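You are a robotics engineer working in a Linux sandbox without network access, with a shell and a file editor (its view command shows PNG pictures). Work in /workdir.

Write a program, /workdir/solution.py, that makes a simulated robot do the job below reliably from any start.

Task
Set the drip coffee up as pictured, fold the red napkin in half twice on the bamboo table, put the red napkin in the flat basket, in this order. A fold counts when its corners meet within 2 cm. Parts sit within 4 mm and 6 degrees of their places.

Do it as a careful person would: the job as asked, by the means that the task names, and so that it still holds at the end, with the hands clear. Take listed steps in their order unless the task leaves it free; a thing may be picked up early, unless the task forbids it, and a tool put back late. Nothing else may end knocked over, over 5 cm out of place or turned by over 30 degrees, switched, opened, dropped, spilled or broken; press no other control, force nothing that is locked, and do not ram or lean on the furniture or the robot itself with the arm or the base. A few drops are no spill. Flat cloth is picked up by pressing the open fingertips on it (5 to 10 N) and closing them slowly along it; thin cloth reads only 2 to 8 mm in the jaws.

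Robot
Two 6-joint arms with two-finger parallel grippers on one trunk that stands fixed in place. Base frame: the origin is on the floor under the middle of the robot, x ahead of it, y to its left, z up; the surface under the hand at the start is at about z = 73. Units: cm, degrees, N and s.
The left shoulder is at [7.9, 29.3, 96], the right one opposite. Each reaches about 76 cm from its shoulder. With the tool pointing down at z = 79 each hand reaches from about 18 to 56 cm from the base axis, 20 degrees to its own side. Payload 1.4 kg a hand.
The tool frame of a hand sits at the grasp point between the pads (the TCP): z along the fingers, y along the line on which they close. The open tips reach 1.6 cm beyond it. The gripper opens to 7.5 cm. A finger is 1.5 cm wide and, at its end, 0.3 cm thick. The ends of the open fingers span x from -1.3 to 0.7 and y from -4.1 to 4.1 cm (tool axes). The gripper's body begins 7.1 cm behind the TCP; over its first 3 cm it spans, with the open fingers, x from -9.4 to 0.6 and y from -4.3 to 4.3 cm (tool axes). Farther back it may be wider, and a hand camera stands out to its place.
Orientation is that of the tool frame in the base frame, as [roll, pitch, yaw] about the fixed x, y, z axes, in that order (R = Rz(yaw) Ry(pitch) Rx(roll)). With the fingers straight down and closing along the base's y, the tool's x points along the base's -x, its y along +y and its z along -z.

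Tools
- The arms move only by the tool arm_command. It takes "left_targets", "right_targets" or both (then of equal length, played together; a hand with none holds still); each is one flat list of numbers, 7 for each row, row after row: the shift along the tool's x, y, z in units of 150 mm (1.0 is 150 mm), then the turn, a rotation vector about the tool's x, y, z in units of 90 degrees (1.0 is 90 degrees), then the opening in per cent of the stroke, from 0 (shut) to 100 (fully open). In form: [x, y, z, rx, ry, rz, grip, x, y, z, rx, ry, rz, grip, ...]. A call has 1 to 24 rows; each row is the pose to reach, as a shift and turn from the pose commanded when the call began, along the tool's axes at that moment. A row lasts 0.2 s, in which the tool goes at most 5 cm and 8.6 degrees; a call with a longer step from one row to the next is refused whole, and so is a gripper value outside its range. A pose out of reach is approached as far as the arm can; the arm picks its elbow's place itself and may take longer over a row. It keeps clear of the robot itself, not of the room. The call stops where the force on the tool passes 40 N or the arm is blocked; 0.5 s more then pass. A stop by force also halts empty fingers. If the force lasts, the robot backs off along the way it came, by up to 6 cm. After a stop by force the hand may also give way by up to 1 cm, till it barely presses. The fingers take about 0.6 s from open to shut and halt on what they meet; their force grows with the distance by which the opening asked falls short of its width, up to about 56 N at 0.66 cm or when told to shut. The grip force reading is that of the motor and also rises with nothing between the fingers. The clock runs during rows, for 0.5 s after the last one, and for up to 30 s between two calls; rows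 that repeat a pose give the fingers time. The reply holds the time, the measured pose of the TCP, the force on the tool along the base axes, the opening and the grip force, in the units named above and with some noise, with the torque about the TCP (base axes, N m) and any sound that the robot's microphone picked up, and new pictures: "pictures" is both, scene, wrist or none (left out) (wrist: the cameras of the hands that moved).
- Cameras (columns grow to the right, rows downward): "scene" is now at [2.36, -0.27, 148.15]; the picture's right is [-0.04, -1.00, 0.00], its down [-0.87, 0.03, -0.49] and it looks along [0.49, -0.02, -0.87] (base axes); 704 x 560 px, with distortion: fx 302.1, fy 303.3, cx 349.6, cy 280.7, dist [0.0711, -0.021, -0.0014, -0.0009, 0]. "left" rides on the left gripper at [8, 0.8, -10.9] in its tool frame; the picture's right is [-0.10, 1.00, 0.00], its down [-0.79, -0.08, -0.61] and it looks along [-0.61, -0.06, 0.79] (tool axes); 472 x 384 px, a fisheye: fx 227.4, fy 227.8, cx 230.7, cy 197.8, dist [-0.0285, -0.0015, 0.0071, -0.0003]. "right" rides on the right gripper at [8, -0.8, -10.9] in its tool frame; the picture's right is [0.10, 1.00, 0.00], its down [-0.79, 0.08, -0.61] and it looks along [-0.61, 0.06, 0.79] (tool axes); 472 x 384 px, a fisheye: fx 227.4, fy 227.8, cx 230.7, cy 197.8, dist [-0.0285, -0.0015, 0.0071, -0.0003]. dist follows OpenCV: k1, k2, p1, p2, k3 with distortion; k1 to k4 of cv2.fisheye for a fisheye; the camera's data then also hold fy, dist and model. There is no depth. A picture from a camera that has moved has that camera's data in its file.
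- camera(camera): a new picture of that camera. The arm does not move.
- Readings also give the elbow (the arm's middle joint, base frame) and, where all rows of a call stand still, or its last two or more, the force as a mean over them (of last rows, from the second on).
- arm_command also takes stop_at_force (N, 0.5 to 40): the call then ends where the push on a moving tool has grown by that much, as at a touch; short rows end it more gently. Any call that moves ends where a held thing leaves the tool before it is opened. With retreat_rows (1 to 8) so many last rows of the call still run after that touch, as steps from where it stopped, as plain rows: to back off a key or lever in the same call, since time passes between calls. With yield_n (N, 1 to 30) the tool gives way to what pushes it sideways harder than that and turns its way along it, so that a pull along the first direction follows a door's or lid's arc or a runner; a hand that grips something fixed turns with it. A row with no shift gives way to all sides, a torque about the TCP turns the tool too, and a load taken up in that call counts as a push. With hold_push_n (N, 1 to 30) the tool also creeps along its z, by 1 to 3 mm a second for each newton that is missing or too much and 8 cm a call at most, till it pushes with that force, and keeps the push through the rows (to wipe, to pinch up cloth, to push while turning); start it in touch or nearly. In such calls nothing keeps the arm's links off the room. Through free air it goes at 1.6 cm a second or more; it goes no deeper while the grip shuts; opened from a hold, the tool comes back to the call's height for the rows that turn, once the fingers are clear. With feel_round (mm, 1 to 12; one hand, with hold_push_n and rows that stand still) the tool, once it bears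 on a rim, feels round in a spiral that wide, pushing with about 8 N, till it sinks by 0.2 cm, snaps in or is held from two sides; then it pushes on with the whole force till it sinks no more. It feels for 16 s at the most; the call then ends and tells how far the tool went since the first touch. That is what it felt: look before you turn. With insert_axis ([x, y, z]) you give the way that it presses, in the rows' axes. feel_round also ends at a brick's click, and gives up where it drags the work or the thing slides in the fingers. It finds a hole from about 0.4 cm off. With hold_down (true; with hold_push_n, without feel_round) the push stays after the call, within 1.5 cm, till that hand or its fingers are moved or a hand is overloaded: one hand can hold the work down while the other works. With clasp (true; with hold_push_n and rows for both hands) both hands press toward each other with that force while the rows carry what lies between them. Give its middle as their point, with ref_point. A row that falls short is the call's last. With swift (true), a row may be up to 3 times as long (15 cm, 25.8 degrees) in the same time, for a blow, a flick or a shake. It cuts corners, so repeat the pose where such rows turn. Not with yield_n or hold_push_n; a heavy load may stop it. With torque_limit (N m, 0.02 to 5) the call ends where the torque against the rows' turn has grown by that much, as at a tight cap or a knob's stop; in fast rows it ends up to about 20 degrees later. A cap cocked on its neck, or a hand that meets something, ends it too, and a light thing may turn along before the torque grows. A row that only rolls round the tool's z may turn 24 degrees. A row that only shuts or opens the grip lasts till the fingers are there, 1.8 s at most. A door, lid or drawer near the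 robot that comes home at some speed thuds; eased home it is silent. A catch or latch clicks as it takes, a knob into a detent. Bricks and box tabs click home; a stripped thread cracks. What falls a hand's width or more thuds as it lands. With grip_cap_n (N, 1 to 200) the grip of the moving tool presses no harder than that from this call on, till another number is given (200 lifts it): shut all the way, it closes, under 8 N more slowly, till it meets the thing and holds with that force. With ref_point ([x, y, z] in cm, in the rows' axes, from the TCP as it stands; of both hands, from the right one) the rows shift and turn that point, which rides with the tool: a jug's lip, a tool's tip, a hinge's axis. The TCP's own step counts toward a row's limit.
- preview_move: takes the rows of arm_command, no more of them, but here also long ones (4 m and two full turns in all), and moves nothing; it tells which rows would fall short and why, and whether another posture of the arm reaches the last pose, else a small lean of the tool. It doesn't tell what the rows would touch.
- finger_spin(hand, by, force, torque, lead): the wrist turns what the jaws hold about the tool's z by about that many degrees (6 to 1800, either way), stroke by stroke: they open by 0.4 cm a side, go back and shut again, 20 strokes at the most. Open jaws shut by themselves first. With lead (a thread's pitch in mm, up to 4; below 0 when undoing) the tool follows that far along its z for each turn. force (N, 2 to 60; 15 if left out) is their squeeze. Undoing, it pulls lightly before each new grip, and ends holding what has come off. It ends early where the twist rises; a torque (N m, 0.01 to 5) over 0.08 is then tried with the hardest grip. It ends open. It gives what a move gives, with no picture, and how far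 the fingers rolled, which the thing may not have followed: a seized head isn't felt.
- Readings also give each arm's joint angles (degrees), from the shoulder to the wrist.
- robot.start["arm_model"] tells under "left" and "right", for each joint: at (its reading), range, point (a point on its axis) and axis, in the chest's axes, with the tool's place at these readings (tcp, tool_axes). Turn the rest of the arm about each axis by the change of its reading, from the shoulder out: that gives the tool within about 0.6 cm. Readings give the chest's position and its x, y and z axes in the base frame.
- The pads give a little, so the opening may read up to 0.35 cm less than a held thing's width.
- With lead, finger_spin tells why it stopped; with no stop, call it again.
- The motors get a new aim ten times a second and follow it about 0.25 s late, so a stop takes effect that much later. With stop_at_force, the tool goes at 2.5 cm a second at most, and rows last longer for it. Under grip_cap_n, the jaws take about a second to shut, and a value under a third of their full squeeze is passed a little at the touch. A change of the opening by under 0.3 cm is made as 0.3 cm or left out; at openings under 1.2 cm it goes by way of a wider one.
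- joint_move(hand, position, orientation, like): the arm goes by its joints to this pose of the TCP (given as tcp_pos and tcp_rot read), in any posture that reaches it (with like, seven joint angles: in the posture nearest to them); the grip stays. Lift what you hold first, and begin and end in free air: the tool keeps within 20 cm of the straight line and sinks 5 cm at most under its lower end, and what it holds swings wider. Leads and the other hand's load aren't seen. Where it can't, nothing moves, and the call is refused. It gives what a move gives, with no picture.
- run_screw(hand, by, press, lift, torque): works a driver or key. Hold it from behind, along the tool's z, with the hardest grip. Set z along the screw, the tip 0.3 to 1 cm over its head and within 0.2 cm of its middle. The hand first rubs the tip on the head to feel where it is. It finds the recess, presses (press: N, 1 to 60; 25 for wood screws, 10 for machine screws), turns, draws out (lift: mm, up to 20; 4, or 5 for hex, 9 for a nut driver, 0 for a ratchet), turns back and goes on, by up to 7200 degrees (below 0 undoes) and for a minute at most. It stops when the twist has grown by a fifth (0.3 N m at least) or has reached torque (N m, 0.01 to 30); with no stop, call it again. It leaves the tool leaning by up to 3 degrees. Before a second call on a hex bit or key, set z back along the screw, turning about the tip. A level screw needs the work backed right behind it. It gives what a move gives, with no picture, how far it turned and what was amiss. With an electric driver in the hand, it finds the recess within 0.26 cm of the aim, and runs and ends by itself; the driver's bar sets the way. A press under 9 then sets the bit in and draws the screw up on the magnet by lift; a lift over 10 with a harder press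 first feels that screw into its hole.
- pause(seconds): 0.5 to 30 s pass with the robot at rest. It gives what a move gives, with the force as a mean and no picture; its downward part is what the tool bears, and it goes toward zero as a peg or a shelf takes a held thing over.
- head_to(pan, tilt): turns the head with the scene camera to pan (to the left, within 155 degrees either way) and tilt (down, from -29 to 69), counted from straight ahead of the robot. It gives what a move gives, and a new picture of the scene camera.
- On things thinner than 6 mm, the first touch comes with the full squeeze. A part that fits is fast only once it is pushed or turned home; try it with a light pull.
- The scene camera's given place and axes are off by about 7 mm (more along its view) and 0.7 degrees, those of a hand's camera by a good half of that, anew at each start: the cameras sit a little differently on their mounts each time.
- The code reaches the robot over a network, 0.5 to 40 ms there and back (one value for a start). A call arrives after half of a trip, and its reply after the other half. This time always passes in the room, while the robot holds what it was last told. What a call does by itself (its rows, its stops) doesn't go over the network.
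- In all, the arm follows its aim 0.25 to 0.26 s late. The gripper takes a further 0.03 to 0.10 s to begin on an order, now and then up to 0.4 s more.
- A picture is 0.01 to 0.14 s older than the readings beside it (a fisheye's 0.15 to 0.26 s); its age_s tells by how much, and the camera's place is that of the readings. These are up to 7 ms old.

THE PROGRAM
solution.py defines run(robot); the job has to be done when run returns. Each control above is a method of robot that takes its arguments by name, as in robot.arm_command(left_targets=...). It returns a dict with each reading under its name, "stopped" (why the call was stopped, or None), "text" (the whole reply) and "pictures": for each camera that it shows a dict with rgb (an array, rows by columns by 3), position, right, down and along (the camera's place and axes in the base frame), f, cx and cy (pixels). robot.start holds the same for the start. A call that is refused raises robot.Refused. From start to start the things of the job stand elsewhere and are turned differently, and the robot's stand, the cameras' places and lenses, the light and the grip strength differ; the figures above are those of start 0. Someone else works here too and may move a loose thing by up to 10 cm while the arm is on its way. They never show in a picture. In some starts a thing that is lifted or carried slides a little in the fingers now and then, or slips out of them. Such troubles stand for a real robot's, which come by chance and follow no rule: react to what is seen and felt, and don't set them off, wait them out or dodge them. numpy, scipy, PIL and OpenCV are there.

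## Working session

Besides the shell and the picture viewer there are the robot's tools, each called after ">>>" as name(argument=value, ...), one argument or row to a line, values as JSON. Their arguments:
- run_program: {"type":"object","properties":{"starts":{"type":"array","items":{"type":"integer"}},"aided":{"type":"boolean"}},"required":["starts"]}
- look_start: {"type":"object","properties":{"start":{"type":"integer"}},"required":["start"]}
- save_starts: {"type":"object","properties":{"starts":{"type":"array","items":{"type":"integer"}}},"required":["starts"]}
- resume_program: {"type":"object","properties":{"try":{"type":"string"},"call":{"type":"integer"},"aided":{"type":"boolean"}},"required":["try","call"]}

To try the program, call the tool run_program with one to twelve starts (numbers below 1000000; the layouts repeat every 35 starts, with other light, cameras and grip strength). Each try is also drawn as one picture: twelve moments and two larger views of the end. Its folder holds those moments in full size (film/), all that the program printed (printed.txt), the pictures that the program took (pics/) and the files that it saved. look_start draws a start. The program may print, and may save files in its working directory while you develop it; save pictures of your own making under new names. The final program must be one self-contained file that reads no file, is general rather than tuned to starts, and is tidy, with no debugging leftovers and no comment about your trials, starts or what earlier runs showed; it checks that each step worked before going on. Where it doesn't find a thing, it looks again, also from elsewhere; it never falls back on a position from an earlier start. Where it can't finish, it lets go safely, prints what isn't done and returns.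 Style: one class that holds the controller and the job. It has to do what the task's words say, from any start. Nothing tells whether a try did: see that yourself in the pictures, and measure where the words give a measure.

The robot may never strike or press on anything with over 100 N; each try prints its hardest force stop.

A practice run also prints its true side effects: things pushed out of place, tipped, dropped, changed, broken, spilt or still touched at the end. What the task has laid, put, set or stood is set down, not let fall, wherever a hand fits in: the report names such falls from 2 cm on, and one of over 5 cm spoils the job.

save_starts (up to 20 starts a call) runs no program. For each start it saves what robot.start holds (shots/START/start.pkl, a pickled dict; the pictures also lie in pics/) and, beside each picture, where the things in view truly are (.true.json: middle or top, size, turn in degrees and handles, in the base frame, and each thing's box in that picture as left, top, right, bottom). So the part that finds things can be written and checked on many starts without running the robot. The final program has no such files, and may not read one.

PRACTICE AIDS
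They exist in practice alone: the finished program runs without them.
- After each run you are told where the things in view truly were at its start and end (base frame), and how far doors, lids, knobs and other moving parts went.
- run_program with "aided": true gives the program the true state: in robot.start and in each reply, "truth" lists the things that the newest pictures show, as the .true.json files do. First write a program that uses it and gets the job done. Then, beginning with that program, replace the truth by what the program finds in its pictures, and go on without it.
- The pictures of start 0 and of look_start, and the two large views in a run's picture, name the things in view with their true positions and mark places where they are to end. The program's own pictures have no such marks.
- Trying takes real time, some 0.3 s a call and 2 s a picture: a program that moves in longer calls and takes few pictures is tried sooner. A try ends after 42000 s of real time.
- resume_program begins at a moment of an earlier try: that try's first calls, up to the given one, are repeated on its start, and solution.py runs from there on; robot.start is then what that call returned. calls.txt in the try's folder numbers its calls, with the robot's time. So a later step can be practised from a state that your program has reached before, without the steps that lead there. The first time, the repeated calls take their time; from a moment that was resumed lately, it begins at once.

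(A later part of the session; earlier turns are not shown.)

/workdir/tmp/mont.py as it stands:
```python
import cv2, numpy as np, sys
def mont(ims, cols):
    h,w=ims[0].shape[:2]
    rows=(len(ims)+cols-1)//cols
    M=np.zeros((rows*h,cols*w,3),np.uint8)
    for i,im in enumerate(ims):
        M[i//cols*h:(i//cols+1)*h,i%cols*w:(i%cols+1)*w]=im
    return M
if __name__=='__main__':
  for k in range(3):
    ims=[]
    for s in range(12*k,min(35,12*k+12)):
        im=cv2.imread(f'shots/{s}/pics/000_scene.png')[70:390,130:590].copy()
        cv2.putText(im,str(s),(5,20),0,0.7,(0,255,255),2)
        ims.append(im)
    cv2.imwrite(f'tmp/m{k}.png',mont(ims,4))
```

View /workdir/tmp/m0.png

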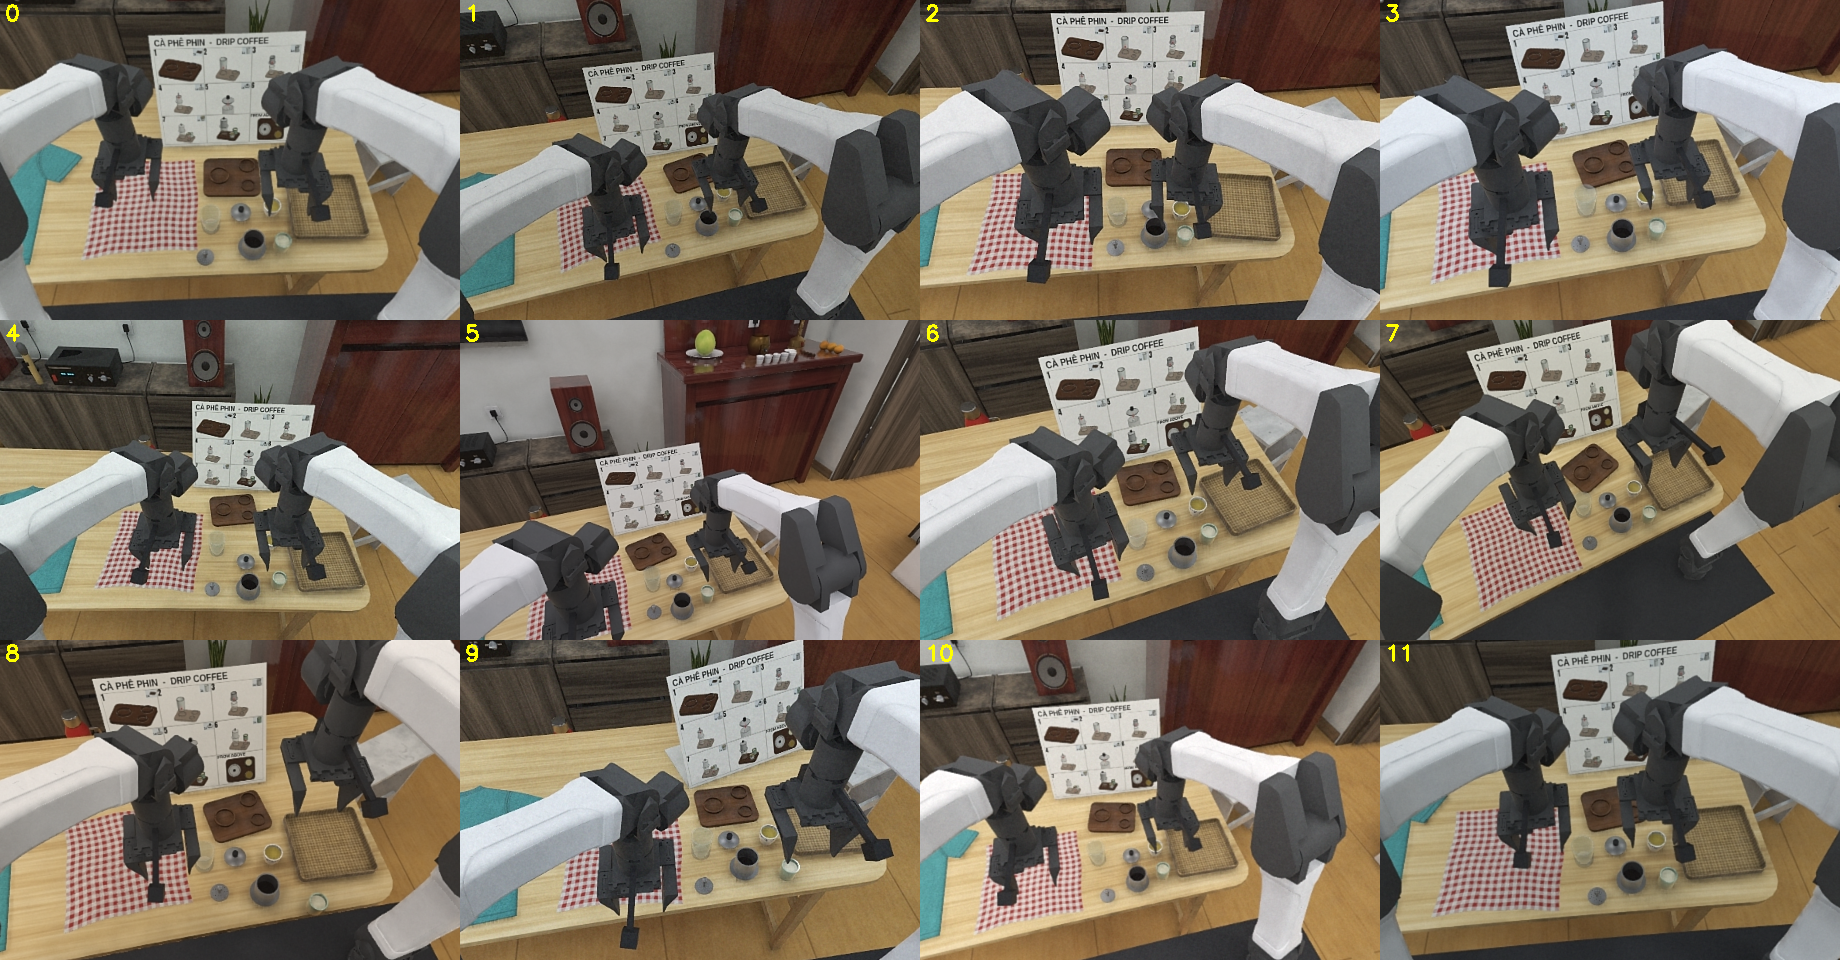

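View /workdir/tmp/m1.png

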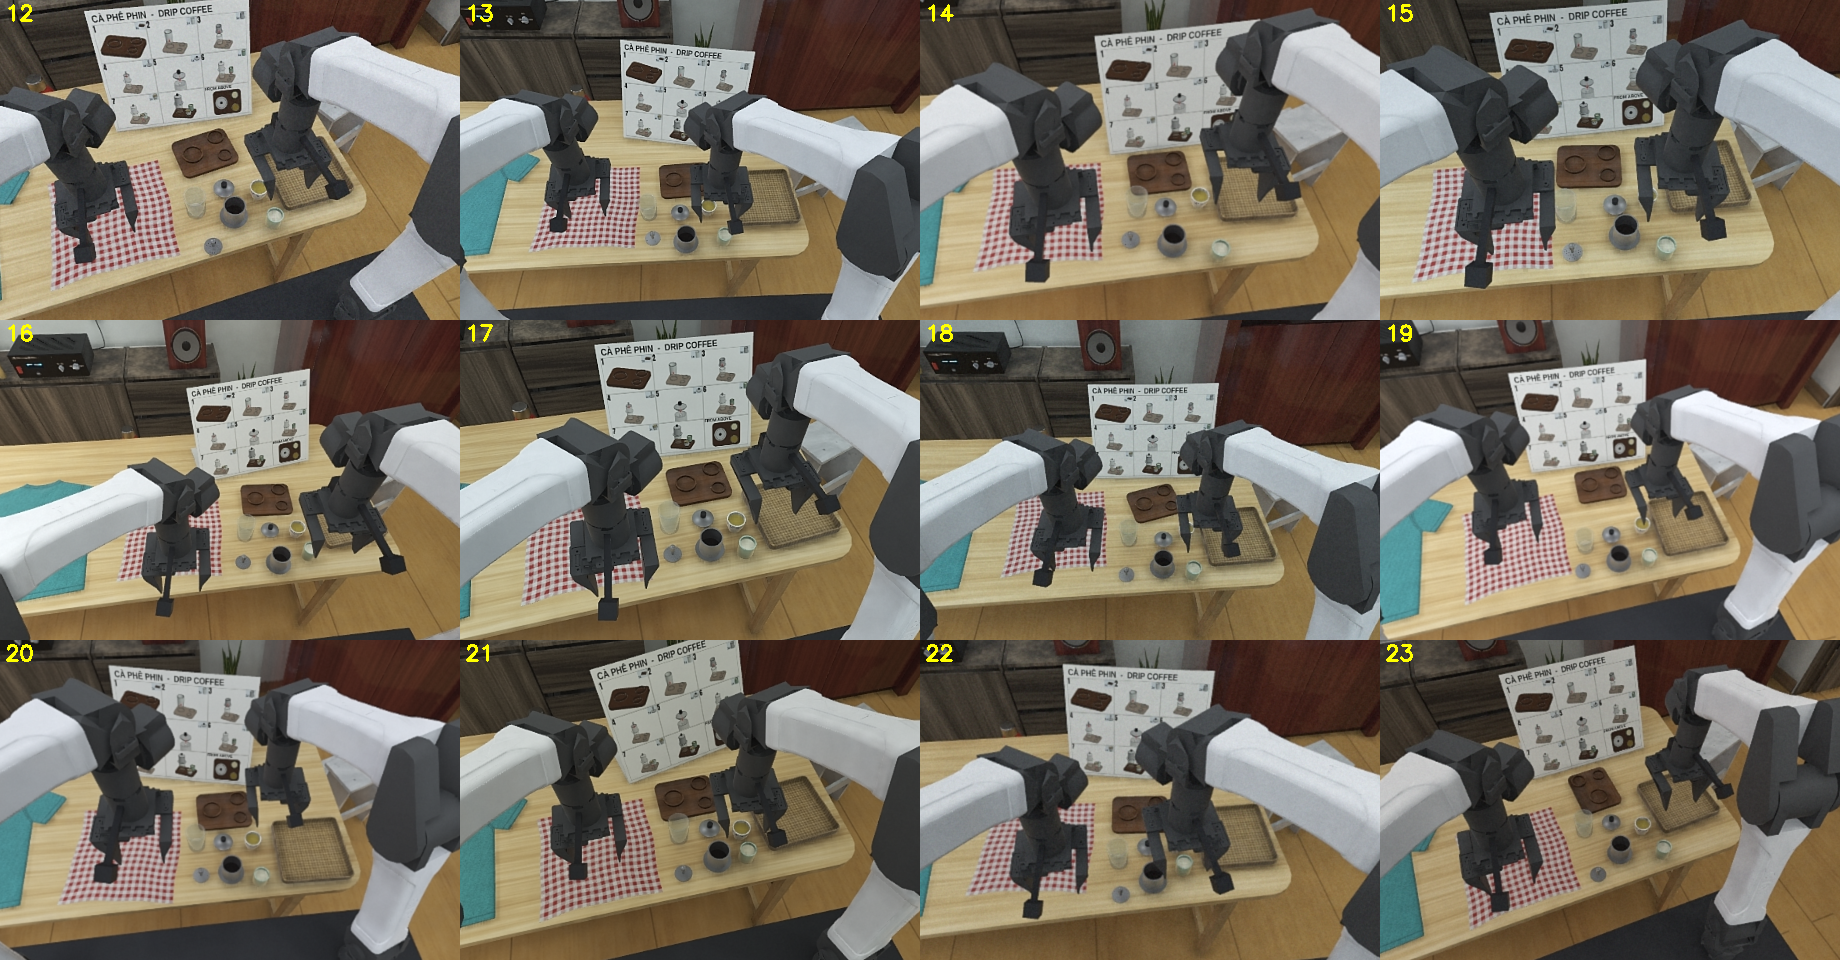

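View /workdir/tmp/m2.png

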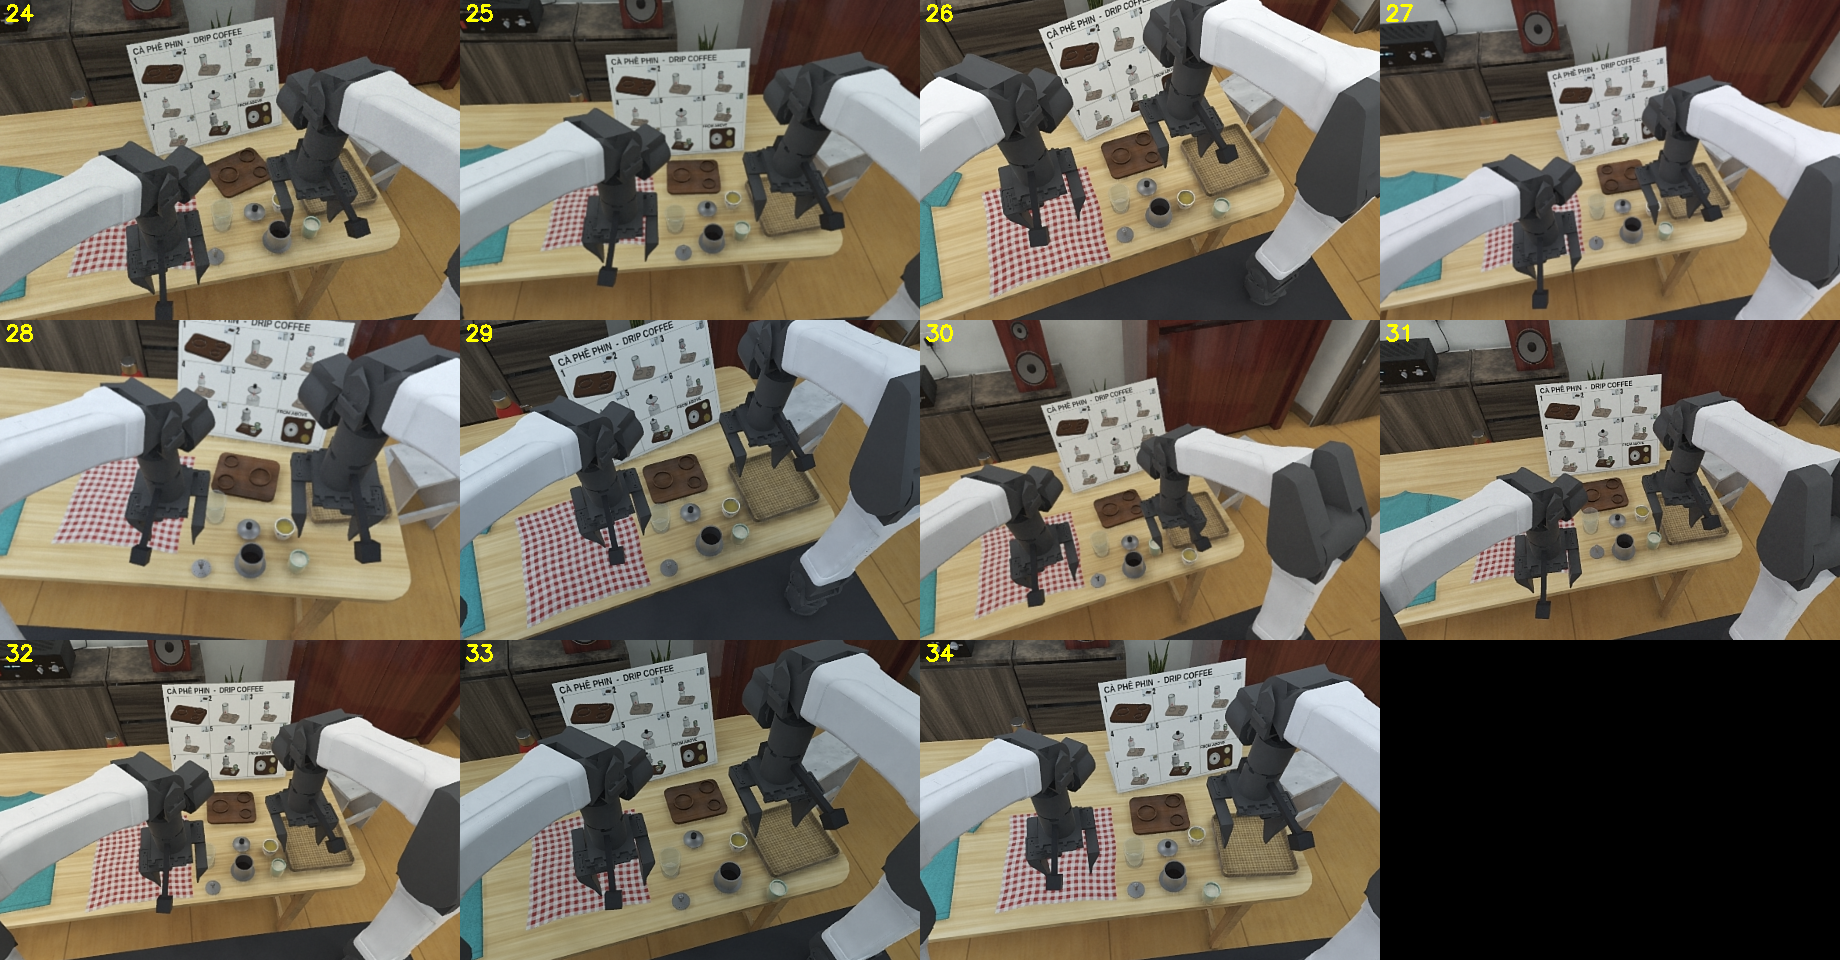

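```bash
cd /workdir; python3 -c "
import json,pickle
for s in range(35):
    T={}
    for c in ['left','right','scene']:
        for t in json.load(open(f'shots/{s}/pics/000_{c}.true.json'))['things']: T[t['name']]=t
    S=pickle.load(open(f'shots/{s}/start.pkl','rb'))
    print(s, [T[n]['size'] for n in ['coffee server','small tumbler','phin cup','milk pot','small tea cup','flat basket']], T['coffee server']['foot_top_z'], T['red napkin']['corners'][0][:2],T['red napkin']['corners'][2][:2], S['left_tcp_pos'],S['right_tcp_pos'],S['head pan, tilt'],S['chest position'], S['pictures']['scene']['f'], S['pictures']['left']['f'])
"
```

```text
0 [[17.0, 13.6, 1.9], [5.6, 5.6, 7.8], [7.3, 7.3, 6.1], [4.2, 4.1, 4.6], [4.7, 4.6, 4.2], [20.0, 20.0, 2.4]] [73.0, 74.9] [30.3, 34.8] [62.1, 5.6] [35.97, 16.42, 94.67] [30.2, -14.31, 96.67] [-2.2, 60.8] [0.0, -0.02, 95.99] 302.1 227.4
1 [[17.0, 13.6, 1.9], [5.6, 5.6, 7.8], [7.3, 7.3, 6.1], [4.2, 4.1, 4.6], [4.7, 4.6, 4.2], [20.0, 20.0, 2.4]] [73.0, 74.9] [34.8, 25.3] [68.2, -2.1] [27.0, 4.42, 94.68] [33.51, -20.77, 94.6] [-13.7, 58.5] [-0.0, 0.01, 96.01] 269.5 227.4
2 [[17.0, 13.6, 1.9], [5.6, 5.6, 7.8], [7.3, 7.3, 6.1], [4.2, 4.1, 4.6], [4.7, 4.6, 4.2], [20.0, 20.0, 2.4]] [73.0, 74.9] [30.1, 7.9] [61.7, 36.2] [25.68, 9.19, 101.06] [31.01, -12.17, 94.65] [-5.1, 60.2] [-0.01, -0.01, 96.0] 312.5 227.4
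3 [[17.0, 13.6, 1.9], [5.6, 5.6, 7.8], [7.3, 7.3, 6.1], [4.2, 4.1, 4.6], [4.7, 4.6, 4.2], [20.0, 20.0, 2.4]] [73.0, 74.9] [33.8, 32.6] [65.4, 3.0] [26.34, 6.99, 99.43] [33.79, -20.48, 94.62] [-9.8, 58.3] [-0.0, -0.02, 96.0] 327.7 227.4
4 [[17.0, 13.6, 1.9], [5.6, 5.6, 7.8], [7.3, 7.3, 6.1], [4.2, 4.1, 4.6], [4.7, 4.6, 4.2], [20.0, 20.0, 2.4]] [73.0, 74.9] [34.8, 7.8] [66.3, 36.3] [31.42, 11.63, 97.91] [30.62, -13.46, 99.6] [0.5, 54.1] [-0.01, 0.0, 96.0] 264.0 227.4
5 [[17.0, 13.6, 1.9], [5.6, 5.6, 7.8], [7.3, 7.3, 6.1], [4.2, 4.1, 4.6], [4.7, 4.6, 4.2], [20.0, 20.0, 2.4]] [73.0, 74.9] [42.5, -1.7] [73.8, 26.9] [26.67, 5.89, 100.82] [38.71, -26.84, 94.58] [-20.0, 45.4] [-0.01, -0.01, 96.0] 262.6 227.4
6 [[17.0, 13.6, 1.9], [5.6, 5.6, 7.8], [7.3, 7.3, 6.1], [4.2, 4.1, 4.6], [4.7, 4.6, 4.2], [20.0, 20.0, 2.4]] [73.0, 74.9] [29.3, 23.1] [60.2, -7.3] [27.12, -1.15, 94.74] [36.26, -29.15, 94.6] [-18.0, 61.3] [-0.01, 0.01, 96.02] 316.6 227.4
7 [[17.0, 13.6, 1.9], [5.6, 5.6, 7.8], [7.3, 7.3, 6.1], [4.2, 4.1, 4.6], [4.7, 4.6, 4.2], [20.0, 20.0, 2.4]] [73.0, 74.9] [21.0, -7.0] [53.0, 20.9] [27.09, -2.88, 97.1] [25.65, -30.01, 100.85] [-27.1, 67.1] [-0.01, -0.0, 95.98] 261.5 227.4
8 [[17.0, 13.6, 1.9], [5.6, 5.6, 7.8], [7.3, 7.3, 6.1], [4.2, 4.1, 4.6], [4.7, 4.6, 4.2], [20.0, 20.0, 2.4]] [73.0, 74.9] [26.1, 30.3] [58.4, 1.5] [27.14, 3.48, 94.7] [30.66, -24.73, 102.96] [-10.0, 62.1] [-0.0, -0.02, 95.99] 318.3 227.4
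9 [[17.0, 13.6, 1.9], [5.6, 5.6, 7.8], [7.3, 7.3, 6.1], [4.2, 4.1, 4.6], [4.7, 4.6, 4.2], [20.0, 20.0, 2.4]] [73.0, 74.9] [36.3, -6.7] [69.2, 20.0] [27.23, 2.44, 94.68] [29.28, -26.57, 101.81] [-8.9, 56.9] [-0.02, 0.02, 95.98] 335.6 227.4
10 [[17.0, 13.6, 1.9], [5.6, 5.6, 7.8], [7.3, 7.3, 6.1], [4.2, 4.1, 4.6], [4.7, 4.6, 4.2], [20.0, 20.0, 2.4]] [73.0, 74.9] [32.7, 38.7] [62.8, 7.6] [30.6, 13.58, 97.59] [35.54, -17.24, 94.61] [-13.7, 57.9] [-0.0, 0.01, 96.01] 262.2 227.4
11 [[17.0, 13.6, 1.9], [5.6, 5.6, 7.8], [7.3, 7.3, 6.1], [4.2, 4.1, 4.6], [4.7, 4.6, 4.2], [20.0, 20.0, 2.4]] [73.0, 74.9] [26.5, 8.8] [58.0, 37.2] [32.01, 9.36, 94.68] [30.78, -12.34, 97.14] [-3.7, 61.6] [-0.0, -0.0, 95.98] 317.5 227.4
12 [[17.0, 13.6, 1.9], [5.6, 5.6, 7.8], [7.3, 7.3, 6.1], [4.2, 4.1, 4.6], [4.7, 4.6, 4.2], [20.0, 20.0, 2.4]] [73.0, 74.9] [33.3, 27.4] [63.2, -3.9] [32.34, 8.57, 94.63] [29.88, -25.73, 96.73] [-17.6, 60.7] [0.01, -0.01, 96.02] 322.1 227.4
13 [[17.0, 13.6, 1.9], [5.6, 5.6, 7.8], [7.3, 7.3, 6.1], [4.2, 4.1, 4.6], [4.7, 4.6, 4.2], [20.0, 20.0, 2.4]] [73.0, 74.9] [34.6, 41.8] [64.7, 10.7] [34.25, 19.42, 94.66] [31.7, -10.26, 94.63] [-2.7, 59.9] [-0.0, -0.01, 95.99] 272.2 227.4
14 [[17.0, 13.6, 1.9], [5.6, 5.6, 7.8], [7.3, 7.3, 6.1], [4.2, 4.1, 4.6], [4.7, 4.6, 4.2], [20.0, 20.0, 2.4]] [73.0, 74.9] [35.2, 3.6] [66.6, 32.2] [26.39, 7.27, 100.8] [32.58, -22.27, 100.14] [-7.0, 58.8] [0.01, 0.01, 96.0] 329.4 227.4
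15 [[17.0, 13.6, 1.9], [5.6, 5.6, 7.8], [7.3, 7.3, 6.1], [4.2, 4.1, 4.6], [4.7, 4.6, 4.2], [20.0, 20.0, 2.4]] [73.0, 74.9] [32.3, 36.0] [63.2, 5.8] [25.78, 8.97, 101.44] [29.11, -16.15, 100.48] [-5.7, 59.4] [-0.01, -0.0, 95.99] 355.5 227.4
16 [[17.0, 13.6, 1.9], [5.6, 5.6, 7.8], [7.3, 7.3, 6.1], [4.2, 4.1, 4.6], [4.7, 4.6, 4.2], [20.0, 20.0, 2.4]] [73.0, 74.9] [38.9, -6.2] [71.2, 21.3] [27.14, 3.44, 94.71] [28.66, -27.0, 100.61] [-7.7, 55.9] [0.02, 0.01, 96.01] 280.3 227.4
17 [[17.0, 13.6, 1.9], [5.6, 5.6, 7.8], [7.3, 7.3, 6.1], [4.2, 4.1, 4.6], [4.7, 4.6, 4.2], [20.0, 20.0, 2.4]] [73.0, 74.9] [39.6, 26.8] [69.7, -4.3] [27.22, 2.19, 98.27] [35.24, -26.91, 98.48] [-12.8, 56.5] [-0.01, -0.0, 96.0] 350.0 227.4
18 [[17.0, 13.6, 1.9], [5.6, 5.6, 7.8], [7.3, 7.3, 6.1], [4.2, 4.1, 4.6], [4.7, 4.6, 4.2], [20.0, 20.0, 2.4]] [73.0, 74.9] [42.1, 36.9] [74.1, 7.7] [31.33, 11.31, 97.52] [35.55, -17.09, 94.7] [-4.0, 55.1] [-0.01, 0.02, 95.98] 285.7 227.4
19 [[17.0, 13.6, 1.9], [5.6, 5.6, 7.8], [7.3, 7.3, 6.1], [4.2, 4.1, 4.6], [4.7, 4.6, 4.2], [20.0, 20.0, 2.4]] [73.0, 74.9] [29.4, 30.9] [62.2, 2.7] [31.73, 10.16, 98.38] [33.18, -21.67, 94.65] [-11.7, 60.0] [0.02, 0.02, 96.01] 271.0 227.4
20 [[17.0, 13.6, 1.9], [5.6, 5.6, 7.8], [7.3, 7.3, 6.1], [4.2, 4.1, 4.6], [4.7, 4.6, 4.2], [20.0, 20.0, 2.4]] [73.0, 74.9] [25.7, 8.0] [58.9, 34.5] [25.6, 9.25, 101.93] [35.38, -17.51, 94.64] [-6.2, 62.6] [0.01, -0.0, 96.01] 279.7 227.4
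21 [[17.0, 13.6, 1.9], [5.6, 5.6, 7.8], [7.3, 7.3, 6.1], [4.2, 4.1, 4.6], [4.7, 4.6, 4.2], [20.0, 20.0, 2.4]] [73.0, 74.9] [31.3, 27.3] [62.8, -2.3] [32.6, 7.67, 94.64] [33.04, -21.52, 94.64] [-12.4, 60.1] [0.01, -0.0, 95.99] 318.4 227.4
22 [[17.0, 13.6, 1.9], [5.6, 5.6, 7.8], [7.3, 7.3, 6.1], [4.2, 4.1, 4.6], [4.7, 4.6, 4.2], [20.0, 20.0, 2.4]] [73.0, 74.9] [40.9, 8.4] [74.1, 34.9] [31.64, 10.93, 94.68] [30.77, -12.79, 99.22] [-6.7, 57.0] [0.01, -0.01, 96.0] 319.4 227.4
23 [[17.0, 13.6, 1.9], [5.6, 5.6, 7.8], [7.3, 7.3, 6.1], [4.2, 4.1, 4.6], [4.7, 4.6, 4.2], [20.0, 20.0, 2.4]] [73.0, 74.9] [32.0, 21.8] [63.1, -8.2] [26.97, 4.22, 99.8] [36.64, -35.73, 94.69] [-21.4, 60.2] [0.0, -0.0, 95.99] 293.4 227.4
24 [[17.0, 13.6, 1.9], [5.6, 5.6, 7.8], [7.3, 7.3, 6.1], [4.2, 4.1, 4.6], [4.7, 4.6, 4.2], [20.0, 20.0, 2.4]] [73.0, 74.9] [38.7, -1.5] [72.6, 24.0] [27.16, 3.0, 94.68] [32.01, -22.79, 99.32] [-11.2, 55.3] [0.01, -0.01, 95.99] 343.0 227.4
25 [[17.0, 13.6, 1.9], [5.6, 5.6, 7.8], [7.3, 7.3, 6.1], [4.2, 4.1, 4.6], [4.7, 4.6, 4.2], [20.0, 20.0, 2.4]] [73.0, 74.9] [42.1, 33.2] [72.0, 1.9] [26.77, 6.02, 97.59] [32.15, -22.76, 101.07] [-4.8, 56.5] [0.0, -0.01, 95.99] 299.1 227.4
26 [[17.0, 13.6, 1.9], [5.6, 5.6, 7.8], [7.3, 7.3, 6.1], [4.2, 4.1, 4.6], [4.7, 4.6, 4.2], [20.0, 20.0, 2.4]] [73.0, 74.9] [25.2, -2.9] [56.1, 26.2] [26.97, 3.88, 99.63] [32.28, -22.49, 100.21] [-18.5, 63.3] [-0.02, -0.0, 96.0] 301.6 227.4
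27 [[17.0, 13.6, 1.9], [5.6, 5.6, 7.8], [7.3, 7.3, 6.1], [4.2, 4.1, 4.6], [4.7, 4.6, 4.2], [20.0, 20.0, 2.4]] [73.0, 74.9] [39.6, 26.8] [69.7, -4.3] [26.93, 4.66, 94.75] [32.4, -22.62, 98.61] [-11.5, 56.3] [-0.01, 0.03, 95.98] 272.5 227.4
28 [[17.0, 13.6, 1.9], [5.6, 5.6, 7.8], [7.3, 7.3, 6.1], [4.2, 4.1, 4.6], [4.7, 4.6, 4.2], [20.0, 20.0, 2.4]] [73.0, 74.9] [37.9, 13.2] [68.8, 42.3] [30.97, 11.97, 94.88] [30.09, -14.27, 101.13] [3.9, 59.5] [-0.01, 0.0, 95.99] 347.5 227.4
29 [[17.0, 13.6, 1.9], [5.6, 5.6, 7.8], [7.3, 7.3, 6.1], [4.2, 4.1, 4.6], [4.7, 4.6, 4.2], [20.0, 20.0, 2.4]] [73.0, 74.9] [21.8, 28.6] [52.5, -1.9] [27.29, 0.98, 94.7] [32.2, -29.87, 96.65] [-18.3, 65.0] [0.0, -0.0, 96.0] 302.9 227.4
30 [[17.0, 13.6, 1.9], [5.6, 5.6, 7.8], [7.3, 7.3, 6.1], [4.2, 4.1, 4.6], [4.7, 4.6, 4.2], [20.0, 20.0, 2.4]] [73.0, 74.9] [40.1, 33.0] [70.2, 1.9] [32.52, 7.27, 94.7] [33.2, -21.4, 94.63] [-18.5, 54.2] [-0.01, -0.01, 96.01] 271.3 227.4
31 [[17.0, 13.6, 1.9], [5.6, 5.6, 7.8], [7.3, 7.3, 6.1], [4.2, 4.1, 4.6], [4.7, 4.6, 4.2], [20.0, 20.0, 2.4]] [73.0, 74.9] [39.9, -1.6] [73.0, 24.9] [27.18, 3.26, 94.7] [34.86, -25.74, 98.02] [-11.5, 55.4] [0.01, 0.0, 96.0] 280.0 227.4
32 [[17.0, 13.6, 1.9], [5.6, 5.6, 7.8], [7.3, 7.3, 6.1], [4.2, 4.1, 4.6], [4.7, 4.6, 4.2], [20.0, 20.0, 2.4]] [73.0, 74.9] [31.1, 32.8] [62.1, 2.6] [26.75, 5.04, 97.07] [32.06, -23.07, 96.78] [-7.2, 59.0] [-0.0, 0.01, 95.99] 271.8 227.4
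33 [[17.0, 13.6, 1.9], [5.6, 5.6, 7.8], [7.3, 7.3, 6.1], [4.2, 4.1, 4.6], [4.7, 4.6, 4.2], [20.0, 20.0, 2.4]] [73.0, 74.9] [32.6, -2.0] [63.7, 26.8] [27.31, 1.22, 97.34] [29.43, -26.32, 102.25] [-15.1, 59.9] [-0.0, 0.01, 95.98] 312.3 227.4
34 [[17.0, 13.6, 1.9], [5.6, 5.6, 7.8], [7.3, 7.3, 6.1], [4.2, 4.1, 4.6], [4.7, 4.6, 4.2], [20.0, 20.0, 2.4]] [73.0, 74.9] [34.6, 31.8] [64.7, 0.7] [32.24, 9.0, 94.73] [31.66, -23.54, 100.96] [-7.2, 58.7] [-0.01, 0.01, 96.01] 313.5 227.4
```

```bash
cd /workdir; cat > tmp/kin0.py <<'E'
import pickle, numpy as np
from scipy.spatial.transform import Rotation as Ro
np.set_printoptions(precision=3,suppress=True,linewidth=150)
def fk(m,q):
    R=np.eye(3);t=np.zeros(3);pts=[];axs=[]
    for i in range(7):
        a=np.array(m['axis'][i],float);p=np.array(m['point'][i],float)
        pts.append(R@p+t);axs.append(R@a)
        if np.linalg.norm(a)<.5: continue
        a/=np.linalg.norm(a)
        Q=Ro.from_rotvec(a*np.radians(q[i]-m['at'][i])).as_matrix()
        t=R@(p-Q@p)+t;R=R@Q
    return R@np.array(m['tcp'])+t,R@np.array(m['tool_axes']).T,np.array(pts),np.array(axs)
for s in [0,5,7]:
    S=pickle.load(open(f'shots/{s}/start.pkl','rb'))
    for h in ['left','right']:
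        m=S['arm_model'][h]
        p,R,pts,axs=fk(m,[0,0,0,90,0,90,0])
        print(s,h,p);
        if s==0: print(R);print(np.c_[pts,axs])
E
python3 tmp/kin0.py
```

```text
0 left [56.534 30.005 28.001]
[[ 0. -0.  1.]
 [ 0.  1.  0.]
 [-1.  0.  0.]]
[[ 6.    30.    -4.09   0.     0.    -1.   ]
 [ 8.002 29.999  0.    -0.     1.     0.   ]
 [ 8.002 29.999  0.     0.     0.     0.   ]
 [ 8.005 29.995 26.402 -0.     1.     0.   ]
 [32.502 30.004 32.398 -0.     1.     0.   ]
 [39.903 30.    36.348 -0.    -0.     1.   ]
 [43.432 30.003 32.394 -1.    -0.    -0.   ]]
0 right [ 56.539 -29.996  28.001]
[[ 0.  0.  1.]
 [ 0.  1. -0.]
 [-1.  0.  0.]]
[[  6.    -30.     -4.09    0.      0.      1.   ]
 [  7.996 -29.995  -0.      0.      1.      0.   ]
 [  7.996 -29.995  -0.      0.      0.      0.   ]
 [  8.    -29.992  26.396   0.      1.      0.   ]
 [ 32.502 -29.997  32.407   0.      1.     -0.   ]
 [ 39.905 -30.     36.355   0.     -0.     -1.   ]
 [ 43.432 -29.998  32.401   1.     -0.      0.   ]]
5 left [56.526 29.998 28.006]
5 right [ 56.532 -30.002  28.001]
7 left [56.524 30.008 27.988]
7 right [ 56.528 -30.004  27.988]
```

```bash
cd /workdir; cat > tmp/kin.py <<'E'
import numpy as np
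from scipy.spatial.transform import Rotation as Ro
np.set_printoptions(precision=3,suppress=True,linewidth=170)
def Rx(a): a=np.radians(a);c,s=np.cos(a),np.sin(a);return np.array([[1,0,0],[0,c,-s],[0,s,c]])
def Ry(a): a=np.radians(a);c,s=np.cos(a),np.sin(a);return np.array([[c,0,s],[0,1,0],[-s,0,c]])
def Rz(a): a=np.radians(a);c,s=np.cos(a),np.sin(a);return np.array([[c,-s,0],[s,c,0],[0,0,1]])
T0=np.array([[0,0,1],[0,1,0],[-1,0,0.]])
DOWN=np.diag([-1,1,-1.])
SG={'left':-1,'right':1}
LO=np.array([-148,-88,2,-88,2,-118]);HI=np.array([173,118,175,88,178,118])
def fk(h,q,full=False):
    s=SG[h]
    p=np.array([6,-30*s,96.]);R=Rz(s*q[0]);P=[p]
    p=p+R@[2,0,0];R=R@Ry(q[1]);P.append(p)
    p=p+R@[0,0,26.4];R=R@Ry(q[2]-90);P.append(p)
    p=p+R@[24.5,0,6];R=R@Ry(q[3]);P.append(p)
    p=p+R@[7.4,0,0];R=R@Rz(-s*(q[4]-90));P.append(p)
    R=R@Rx(s*q[5]);p=p+R@[16.63,0,-4.4];P.append(p)
    if full: return p,R@T0,np.array(P)
    return p,R@T0
def ik(h,p,R):
    s=SG[h];F=R@T0.T
    w=np.asarray(p)-F@[16.63,0,-4.4]-[6,-30*s,96.]
    a=np.degrees(np.arctan2(w[1],w[0]))
    G=Rz(-a)@F
    yaw=np.degrees(np.arcsin(np.clip(G[1,0],-1,1)));pit=np.degrees(np.arctan2(-G[2,0],G[0,0]))
    H=Rz(-yaw)@Ry(-pit)@G;roll=np.degrees(np.arctan2(H[2,1],H[1,1]))
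    r=np.hypot(w[0],w[1])-2-7.4*np.cos(np.radians(pit));z=w[2]+7.4*np.sin(np.radians(pit))
    L1=26.4;L2=np.hypot(24.5,6);d=np.hypot(r,z)
    c=(d*d-L1*L1-L2*L2)/(2*L1*L2)
    if abs(c)>1: return None
    e=np.arccos(c)
    q2=np.degrees(np.arctan2(r,z)-np.arctan2(L2*np.sin(e),L1+L2*np.cos(e)))
    q3=np.degrees(e)+np.degrees(np.arctan2(6,24.5))
    return np.array([s*a,q2,q3,pit-q2-(q3-90),90-s*yaw,s*roll])
def ok(q,m=3,el=30):
    return q is not None and np.all(q>LO+m) and np.all(q<HI-m) and q[2]>el
def ori(yaw,lean): return Rz(yaw)@Ry(-lean)@DOWN
if __name__=='__main__':
    print(fk('left',[21.67,21.64,86.23,71.96,90.2,21.65]));print(fk('right',[28.6, 11.67, 94.68, 73.45, 89.72, 28.72]))
    print(ik('right',*fk('right',[28.6, 11.67, 94.68, 73.45, 69.72, 28.72])))
    for D,z in [(50,79),(55,79),(60,79),(64,79),(68,79),(55,92),(60,92),(64,92),(68,92)]:
        print('dist',D,'z',z)
        for lean in range(-60,61,10):
            print(f'{lean:4d}',''.join('#' if ok(ik('right',[6+D,-30,z],ori(y,lean))) else '.' for y in range(0,181,5)))
E
python3 tmp/kin.py > tmp/o.txt; head -9 tmp/o.txt; python3 - <<'E'
L=open('/workdir/tmp/o.txt').read().split('dist')[1:]
B=[l.strip('\n').split('\n') for l in L]
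for k in range(0,9,3):
    for r in zip(*B[k:k+3]): print(' '.join(x.ljust(43) for x in r))
E
```

```text
(array([35.975, 16.405, 94.684]), array([[-1.   ,  0.   ,  0.004],
       [ 0.   ,  1.   ,  0.002],
       [-0.004,  0.002, -1.   ]]))
(array([ 30.203, -14.303,  96.682]), array([[-1.   ,  0.002,  0.001],
       [ 0.002,  1.   ,  0.006],
       [-0.001,  0.006, -1.   ]]))
[28.6  11.67 94.68 73.45 69.72 28.72]
dist 50 z 79
 -60 ....................#####............
 50 z 79                                     55 z 79                                     60 z 79                                   
 -60 ....................#####............   -60 ......................###............   -60 ..................................... 
 -50 ...................######............   -50 ......................###............   -50 ........................#............ 
 -40 ...................#######...........   -40 .....................####............   -40 ........................#............ 
 -30 ..................#######............   -30 .....................####............   -30 ..................................... 
 -20 .................########............   -20 ......................###............   -20 ..................................... 
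 -10 ................#########............   -10 ......................###............   -10 ..................................... 
   0 ............############.............     0 .....................................     0 ..................................... 
  10 ########################.............    10 .....................................    10 ..................................... 
  20 #######################..............    20 ###########..........................    20 ..................................... 
  30 #####################................    30 ###############......................    30 ######............................... 
  40 ####################.................    40 ###############......................    40 ###########.......................... 
  50 ###################..................    50 ################.....................    50 #############........................ 
  60 ##################...................    60 ################.....................    60 #############........................ 
 64 z 79                                     68 z 79                                     55 z 92                                   
 -60 .....................................   -60 .....................................   -60 ......................###............ 
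 -50 .....................................   -50 .....................................   -50 ......................###............ 
 -40 .....................................   -40 .....................................   -40 ......................###............ 
 -30 .....................................   -30 .....................................   -30 .......................##............ 
 -20 .....................................   -20 .....................................   -20 ........................#............ 
 -10 .....................................   -10 .....................................   -10 ..................................... 
   0 .....................................     0 .....................................     0 ..................................... 
  10 .....................................    10 .....................................    10 ..................................... 
  20 .....................................    20 .....................................    20 ..................................... 
  30 .....................................    30 .....................................    30 #########............................ 
  40 #####................................    40 .....................................    40 #############........................ 
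  50 #########............................    50 ####.................................    50 ##############....................... 
  60 ###########..........................    60 ########.............................    60 ###############...................... 
 60 z 92                                     64 z 92                                     68 z 92                                   
 -60 .....................................   -60 .....................................   -60 ..................................... 
 -50 ........................#............   -50 .....................................   -50 ..................................... 
 -40 .....................................   -40 .....................................   -40 ..................................... 
 -30 .....................................   -30 .....................................   -30 ..................................... 
 -20 .....................................   -20 .....................................   -20 ..................................... 
 -10 .....................................   -10 .....................................   -10 ..................................... 
   0 .....................................     0 .....................................     0 ..................................... 
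  10 .....................................    10 .....................................    10 ..................................... 
  20 .....................................    20 .....................................    20 ..................................... 
  30 .....................................    30 .....................................    30 ..................................... 
  40 #######..............................    40 .....................................    40 ..................................... 
  50 ###########..........................    50 #######..............................    50 ..................................... 
  60 ############.........................    60 ##########...........................    60 ######............................... 
```

```bash
cd /workdir
cat > tmp/base.py <<'E'
import pickle, numpy as np, cv2
from scipy.spatial.transform import Rotation as Ro
np.set_printoptions(precision=2,suppress=True,linewidth=170)
def Rx(a): a=np.radians(a);c,s=np.cos(a),np.sin(a);return np.array([[1,0,0],[0,c,-s],[0,s,c]])
def Ry(a): a=np.radians(a);c,s=np.cos(a),np.sin(a);return np.array([[c,0,s],[0,1,0],[-s,0,c]])
def Rz(a): a=np.radians(a);c,s=np.cos(a),np.sin(a);return np.array([[c,-s,0],[s,c,0],[0,0,1]])
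DOWN=np.diag([-1,1,-1.])
def ori(yaw,lean): return Rz(yaw)@Ry(-lean)@DOWN
def rv(R): return Ro.from_matrix(R).as_rotvec(degrees=True)
def rm(v): return Ro.from_rotvec(v,degrees=True).as_matrix()
class B:
    def __init__(s,robot):
        s.r=robot; s.last=robot.start; s.log=[]
        s.cmd={h:s.pose(h) for h in('left','right')}; s.grip={'left':100,'right':100}
        s.truth={}
        s.note(robot.start,'start')
    def pose(s,h): return np.array(s.last[h+'_tcp_pos']),Ro.from_euler('xyz',s.last[h+'_tcp_rot'],degrees=True).as_matrix()
    def note(s,r,tag):
        if 'right_tcp_pos' in r: s.last=r
        for t in (r.get('truth') or []) if not isinstance(r.get('truth'),dict) else r['truth'].get('things',[]):
            if isinstance(t,dict) and 'name' in t: s.truth[t['name']]=t
        s.log.append((tag,dict(r),{h:s.cmd[h] for h in s.cmd}))
        return r
    def move(s,h,p,R=None,grip=None,v=2.5,w=6,hold=1,tag='',**kw):
        p0,R0=s.cmd[h]; R=R0 if R is None else R
        d=R0.T@(np.array(p,float)-p0); a=rv(R0.T@R)
        n=int(max(1,np.ceil(np.linalg.norm(d)/v),np.ceil(np.linalg.norm(a)/w)))
        if n+hold>24:
            s.move(h,(p0+np.array(p))/2,R0@rm(a/2),grip,v,w,0); return s.move(h,p,R,grip,v,w,hold,tag,**kw)
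        if grip is not None: s.grip[h]=grip
        rows=[]
        for i in list(range(1,n+1))+[n]*hold: rows+=list(d*i/n/15)+list(a*i/n/90)+[s.grip[h]]
        kw.setdefault('pictures','none')
        r=s.r.arm_command(**{h+'_targets':[float(x) for x in rows]},**kw)
        s.cmd[h]=(np.array(p,float),R); s.note(r,tag)
        pm,Rm=s.pose(h)
        print(tag,h,'t',r['clock'],'cmd',np.array(p),'err',pm-p,'rot',rv(Rm@R.T),'F',r[h+'_force'],'gap',r[h+'_finger_gap'],r[h+'_finger_force'],r['stopped'] or '')
        return r
    def cam(s,c,tag=''): return s.note(s.r.camera(camera=c),tag)
    def save(s): pickle.dump(s.log,open('log.pkl','wb'))
E
cat tmp/base.py > solution.py; cat >> solution.py <<'E'
def run(robot):
    b=B(robot)
    print(type(robot.start.get('truth')), str(robot.start.get('truth'))[:300])
    print([m for m in dir(robot) if not m.startswith('_')])
    b.move('left',[25,42,98],ori(30,0),tag='parkL')
    b.move('right',[25,-42,98],ori(-30,0),tag='parkR')
    r=b.cam('scene','scene'); print(r.keys()); print(r['text'])
    T=b.truth
    S=np.array(T['coffee server']['centre'])
    b.move('right',[S[0]-8,S[1]-3,96],ori(10,20),tag='card1',pictures='wrist',hold=3)
    b.move('right',[S[0]+2,S[1]-3,92],ori(10,40),tag='card2',pictures='wrist',hold=3)
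    for n in ['coffee server','small tumbler','phin cup','phin press','phin lid','milk pot','small tea cup']:
        c=np.array(T[n]['centre'])
        if n=='coffee server':
            b.move('right',[c[0]-2,c[1],86],ori(20,25),tag=n,pictures='wrist',hold=3)
        else:
            b.move('right',[c[0],c[1],86],ori(20,0),tag=n,pictures='wrist',hold=3)
    b.move('right',[35,-10,90],ori(0,0),grip=0,tag='shut',pictures='both',hold=6)
    b.move('right',[35,-10,90],ori(0,0),grip=50,tag='half',pictures='wrist',hold=6)
    b.move('right',[35,-10,90],ori(80,0),grip=100,tag='side',pictures='both',hold=6)
    print(b.last['text'])
    b.save()
E
```

```text
(no output)
```

>>> run_program(
  starts=[0],
  aided=true,
)

```text
start 0: the program ran to its end; ended at 39 s after 15 calls; force stops 0; side effects: none; picture: runs/003_start0/film.png
truly, at the start (base frame, cm): coffee server middle [54.8, -5.6, 73.9], turned -92.0 degrees; small tumbler middle [38.6, 1.0, 76.9], turned -78.0 degrees; phin cup middle [31.9, -9.8, 76.0], turned -90.0 degrees; phin press middle [29.8, 2.6, 75.0], turned -76.0 degrees; phin lid middle [42.6, -7.6, 74.5], turned -97.0 degrees; milk pot middle [32.0, -17.5, 75.3], turned -90.0 degrees; small tea cup middle [42.6, -16.1, 75.1], turned -94.0 degrees; red napkin middle [46.7, 19.9, 73.0], its own corners [[30.3, 34.8, 73.1], [31.8, 4.6, 73.1], [62.1, 5.6, 73.1], [60.6, 35.8, 73.1]], 100% lying open; bamboo table top [60.0, 36.5, 73.0], turned -90.0 degrees; guest basket top [43.6, -31.4, 73.4], turned -91.0 degrees; flat basket middle [43.6, -31.4, 74.2], turned -91.0 degrees
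truly, at the end (base frame, cm): coffee server middle [54.8, -5.6, 73.9], turned -92.0 degrees; small tumbler middle [38.6, 1.0, 76.9], turned -78.0 degrees; phin cup middle [31.9, -9.8, 76.0], turned -90.0 degrees; phin press middle [29.8, 2.6, 75.0], turned -76.0 degrees; phin lid middle [42.6, -7.6, 74.5], turned -97.0 degrees; milk pot middle [32.0, -17.5, 75.3], turned -90.0 degrees; small tea cup middle [42.6, -16.1, 75.1], turned -94.0 degrees; red napkin middle [46.7, 19.9, 73.0], its own corners [[30.3, 34.8, 73.1], [31.8, 4.6, 73.1], [62.1, 5.6, 73.1], [60.6, 35.8, 73.1]], 100% lying open; bamboo table top [60.0, 36.5, 73.0], turned -90.0 degrees; guest basket top [43.6, -31.4, 73.4], turned -91.0 degrees; flat basket middle [43.6, -31.4, 74.2], turned -91.0 degrees; coffee leaflet middle [77.1, -5.3, 86.3], turned -90.0 degrees; teal t-shirt middle [51.6, 65.5, 73.2], its own corners (two of the hem, then the upper outer ends) [[29.7, 47.3, 73.2], [27.3, 80.5, 73.2], [61.3, 91.5, 73.3], [64.8, 41.2, 73.3]], the middle of its top edge [71.8, 67.0, 73.2], 100% lying open
ght t 6.3 cmd [ 25 -42  98] err [0.   0.04 0.  ] rot [-0.29 -0.3   0.1 ] F [-0.9, 0.6, -0.1] gap 7.52 0.1 
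dict_keys(['stopped', 'text', 'taken', 'truth', 'pictures'])
taken
card1 right t 10.7 cmd [46.8 -8.6 96. ] err [ 0.04 -0.01  0.18] rot [ 0.53 -0.31 -0.03] F [-1.1, 0.0, -0.2] gap 7.52 0.1 
card2 right t 12.8 cmd [56.8 -8.6 92. ] err [-0.03  0.21  0.42] rot [ 0.3  -0.35  0.19] F [-1.0, 0.9, 0.0] gap 7.52 0.0 
coffee server right t 14.8 cmd [52.8 -5.6 86. ] err [ 0.   -0.12  0.16] rot [ 0.02 -0.31 -0.34] F [-1.5, -0.6, -0.1] gap 7.52 0.1 
small tumbler right t 17.4 cmd [38.6  1.  86. ] err [ 0.17 -0.07  0.18] rot [ 0.26 -0.44 -0.1 ] F [-0.3, 0.6, -0.1] gap 7.52 0.0 
phin cup right t 19.7 cmd [31.9 -9.8 86. ] err [-0.05  0.09 -0.07] rot [-0.26  0.12 -0.1 ] F [0.4, 0.7, -0.5] gap 7.52 0.0 
phin press right t 22.1 cmd [29.8  2.6 86. ] err [ 0.04 -0.04  0.11] rot [ 0.42 -0.27 -0.1 ] F [-0.7, -1.3, -0.3] gap 7.52 0.0 
phin lid right t 24.6 cmd [42.6 -7.6 86. ] err [ 0.04 -0.06  0.12] rot [ 0.11 -0.6  -0.1 ] F [-0.5, -0.6, 0.2] gap 7.52 0.0 
milk pot right t 27.0 cmd [ 32.  -17.5  86. ] err [-0.02 -0.04 -0.07] rot [-0.35  0.09 -0.1 ] F [0.3, 0.8, 0.9] gap 7.52 0.2 
small tea cup right t 29.1 cmd [ 42.6 -16.1  86. ] err [ 0.09 -0.15  0.14] rot [-0.11 -0.57 -0.1 ] F [-0.1, -0.1, -0.4] gap 7.52 0.1 
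shut right t 31.9 cmd [ 35 -10  90] err [ 0.1  -0.04 -0.14] rot [ 0.1  0.3 -0.1] F [1.0, 0.7, -0.3] gap 0.0 43.3 
half right t 34.0 cmd [ 35 -10  90] err [ 0.13 -0.04 -0.05] rot [ 0.1  0.1 -0.1] F [1.4, 0.5, -0.1] gap 3.8 0.0 
side right t 38.6 cmd [ 35 -10  90] err [ 0.09 -0.06 -0.09] rot [ 0.05  0.3  -0.1 ] F [0.7, -0.1, 0.4] gap 7.52 0.1 
clock: 38.6
left_tcp_pos: [25.04, 42.05, 97.94]
left_tcp_rot: [-180.0, 0.2, -149.9]
left_force: [0.1, -0.1, 0.2]
left_mean force: [-0.05, -0.13, -0.05]
left_moment: [-0.01, 0.03, -0.04]
left_finger_gap: 7.52
left_finger_force: 0.1
left_joint angles: [-32.0, -0.8, 0.0, 105.5, 75.1, 90.0, -1.9]
left_elbow: [7.41, 30.9, 122.4]
right_tcp_pos: [35.09, -10.06, 89.91]
right_tcp_rot: [179.7, 0.0, -100.1]
right_force: [0.7, -0.1, 0.4]
right_mean force: [1.01, 0.5, -0.02]
right_moment: [-0.01, 0.01, -0.01]
right_finger_gap: 7.52
right_finger_force: 0.1
right_joint angles: [39.0, 26.9, 0.0, 89.7, 63.6, 89.8, -40.9]
right_elbow: [16.81, -21.2, 119.51]
right joints allow a turn about the tool's z of: [170.0, -70.0]
chest position: [0.0, -0.02, 95.99]
chest axes: [[1.0, 0.0, 0.0], [0.0, 1.0, 0.0], [0.0, 0.0, 1.0]]
head pan, tilt: [-2.2, 60.8]
```

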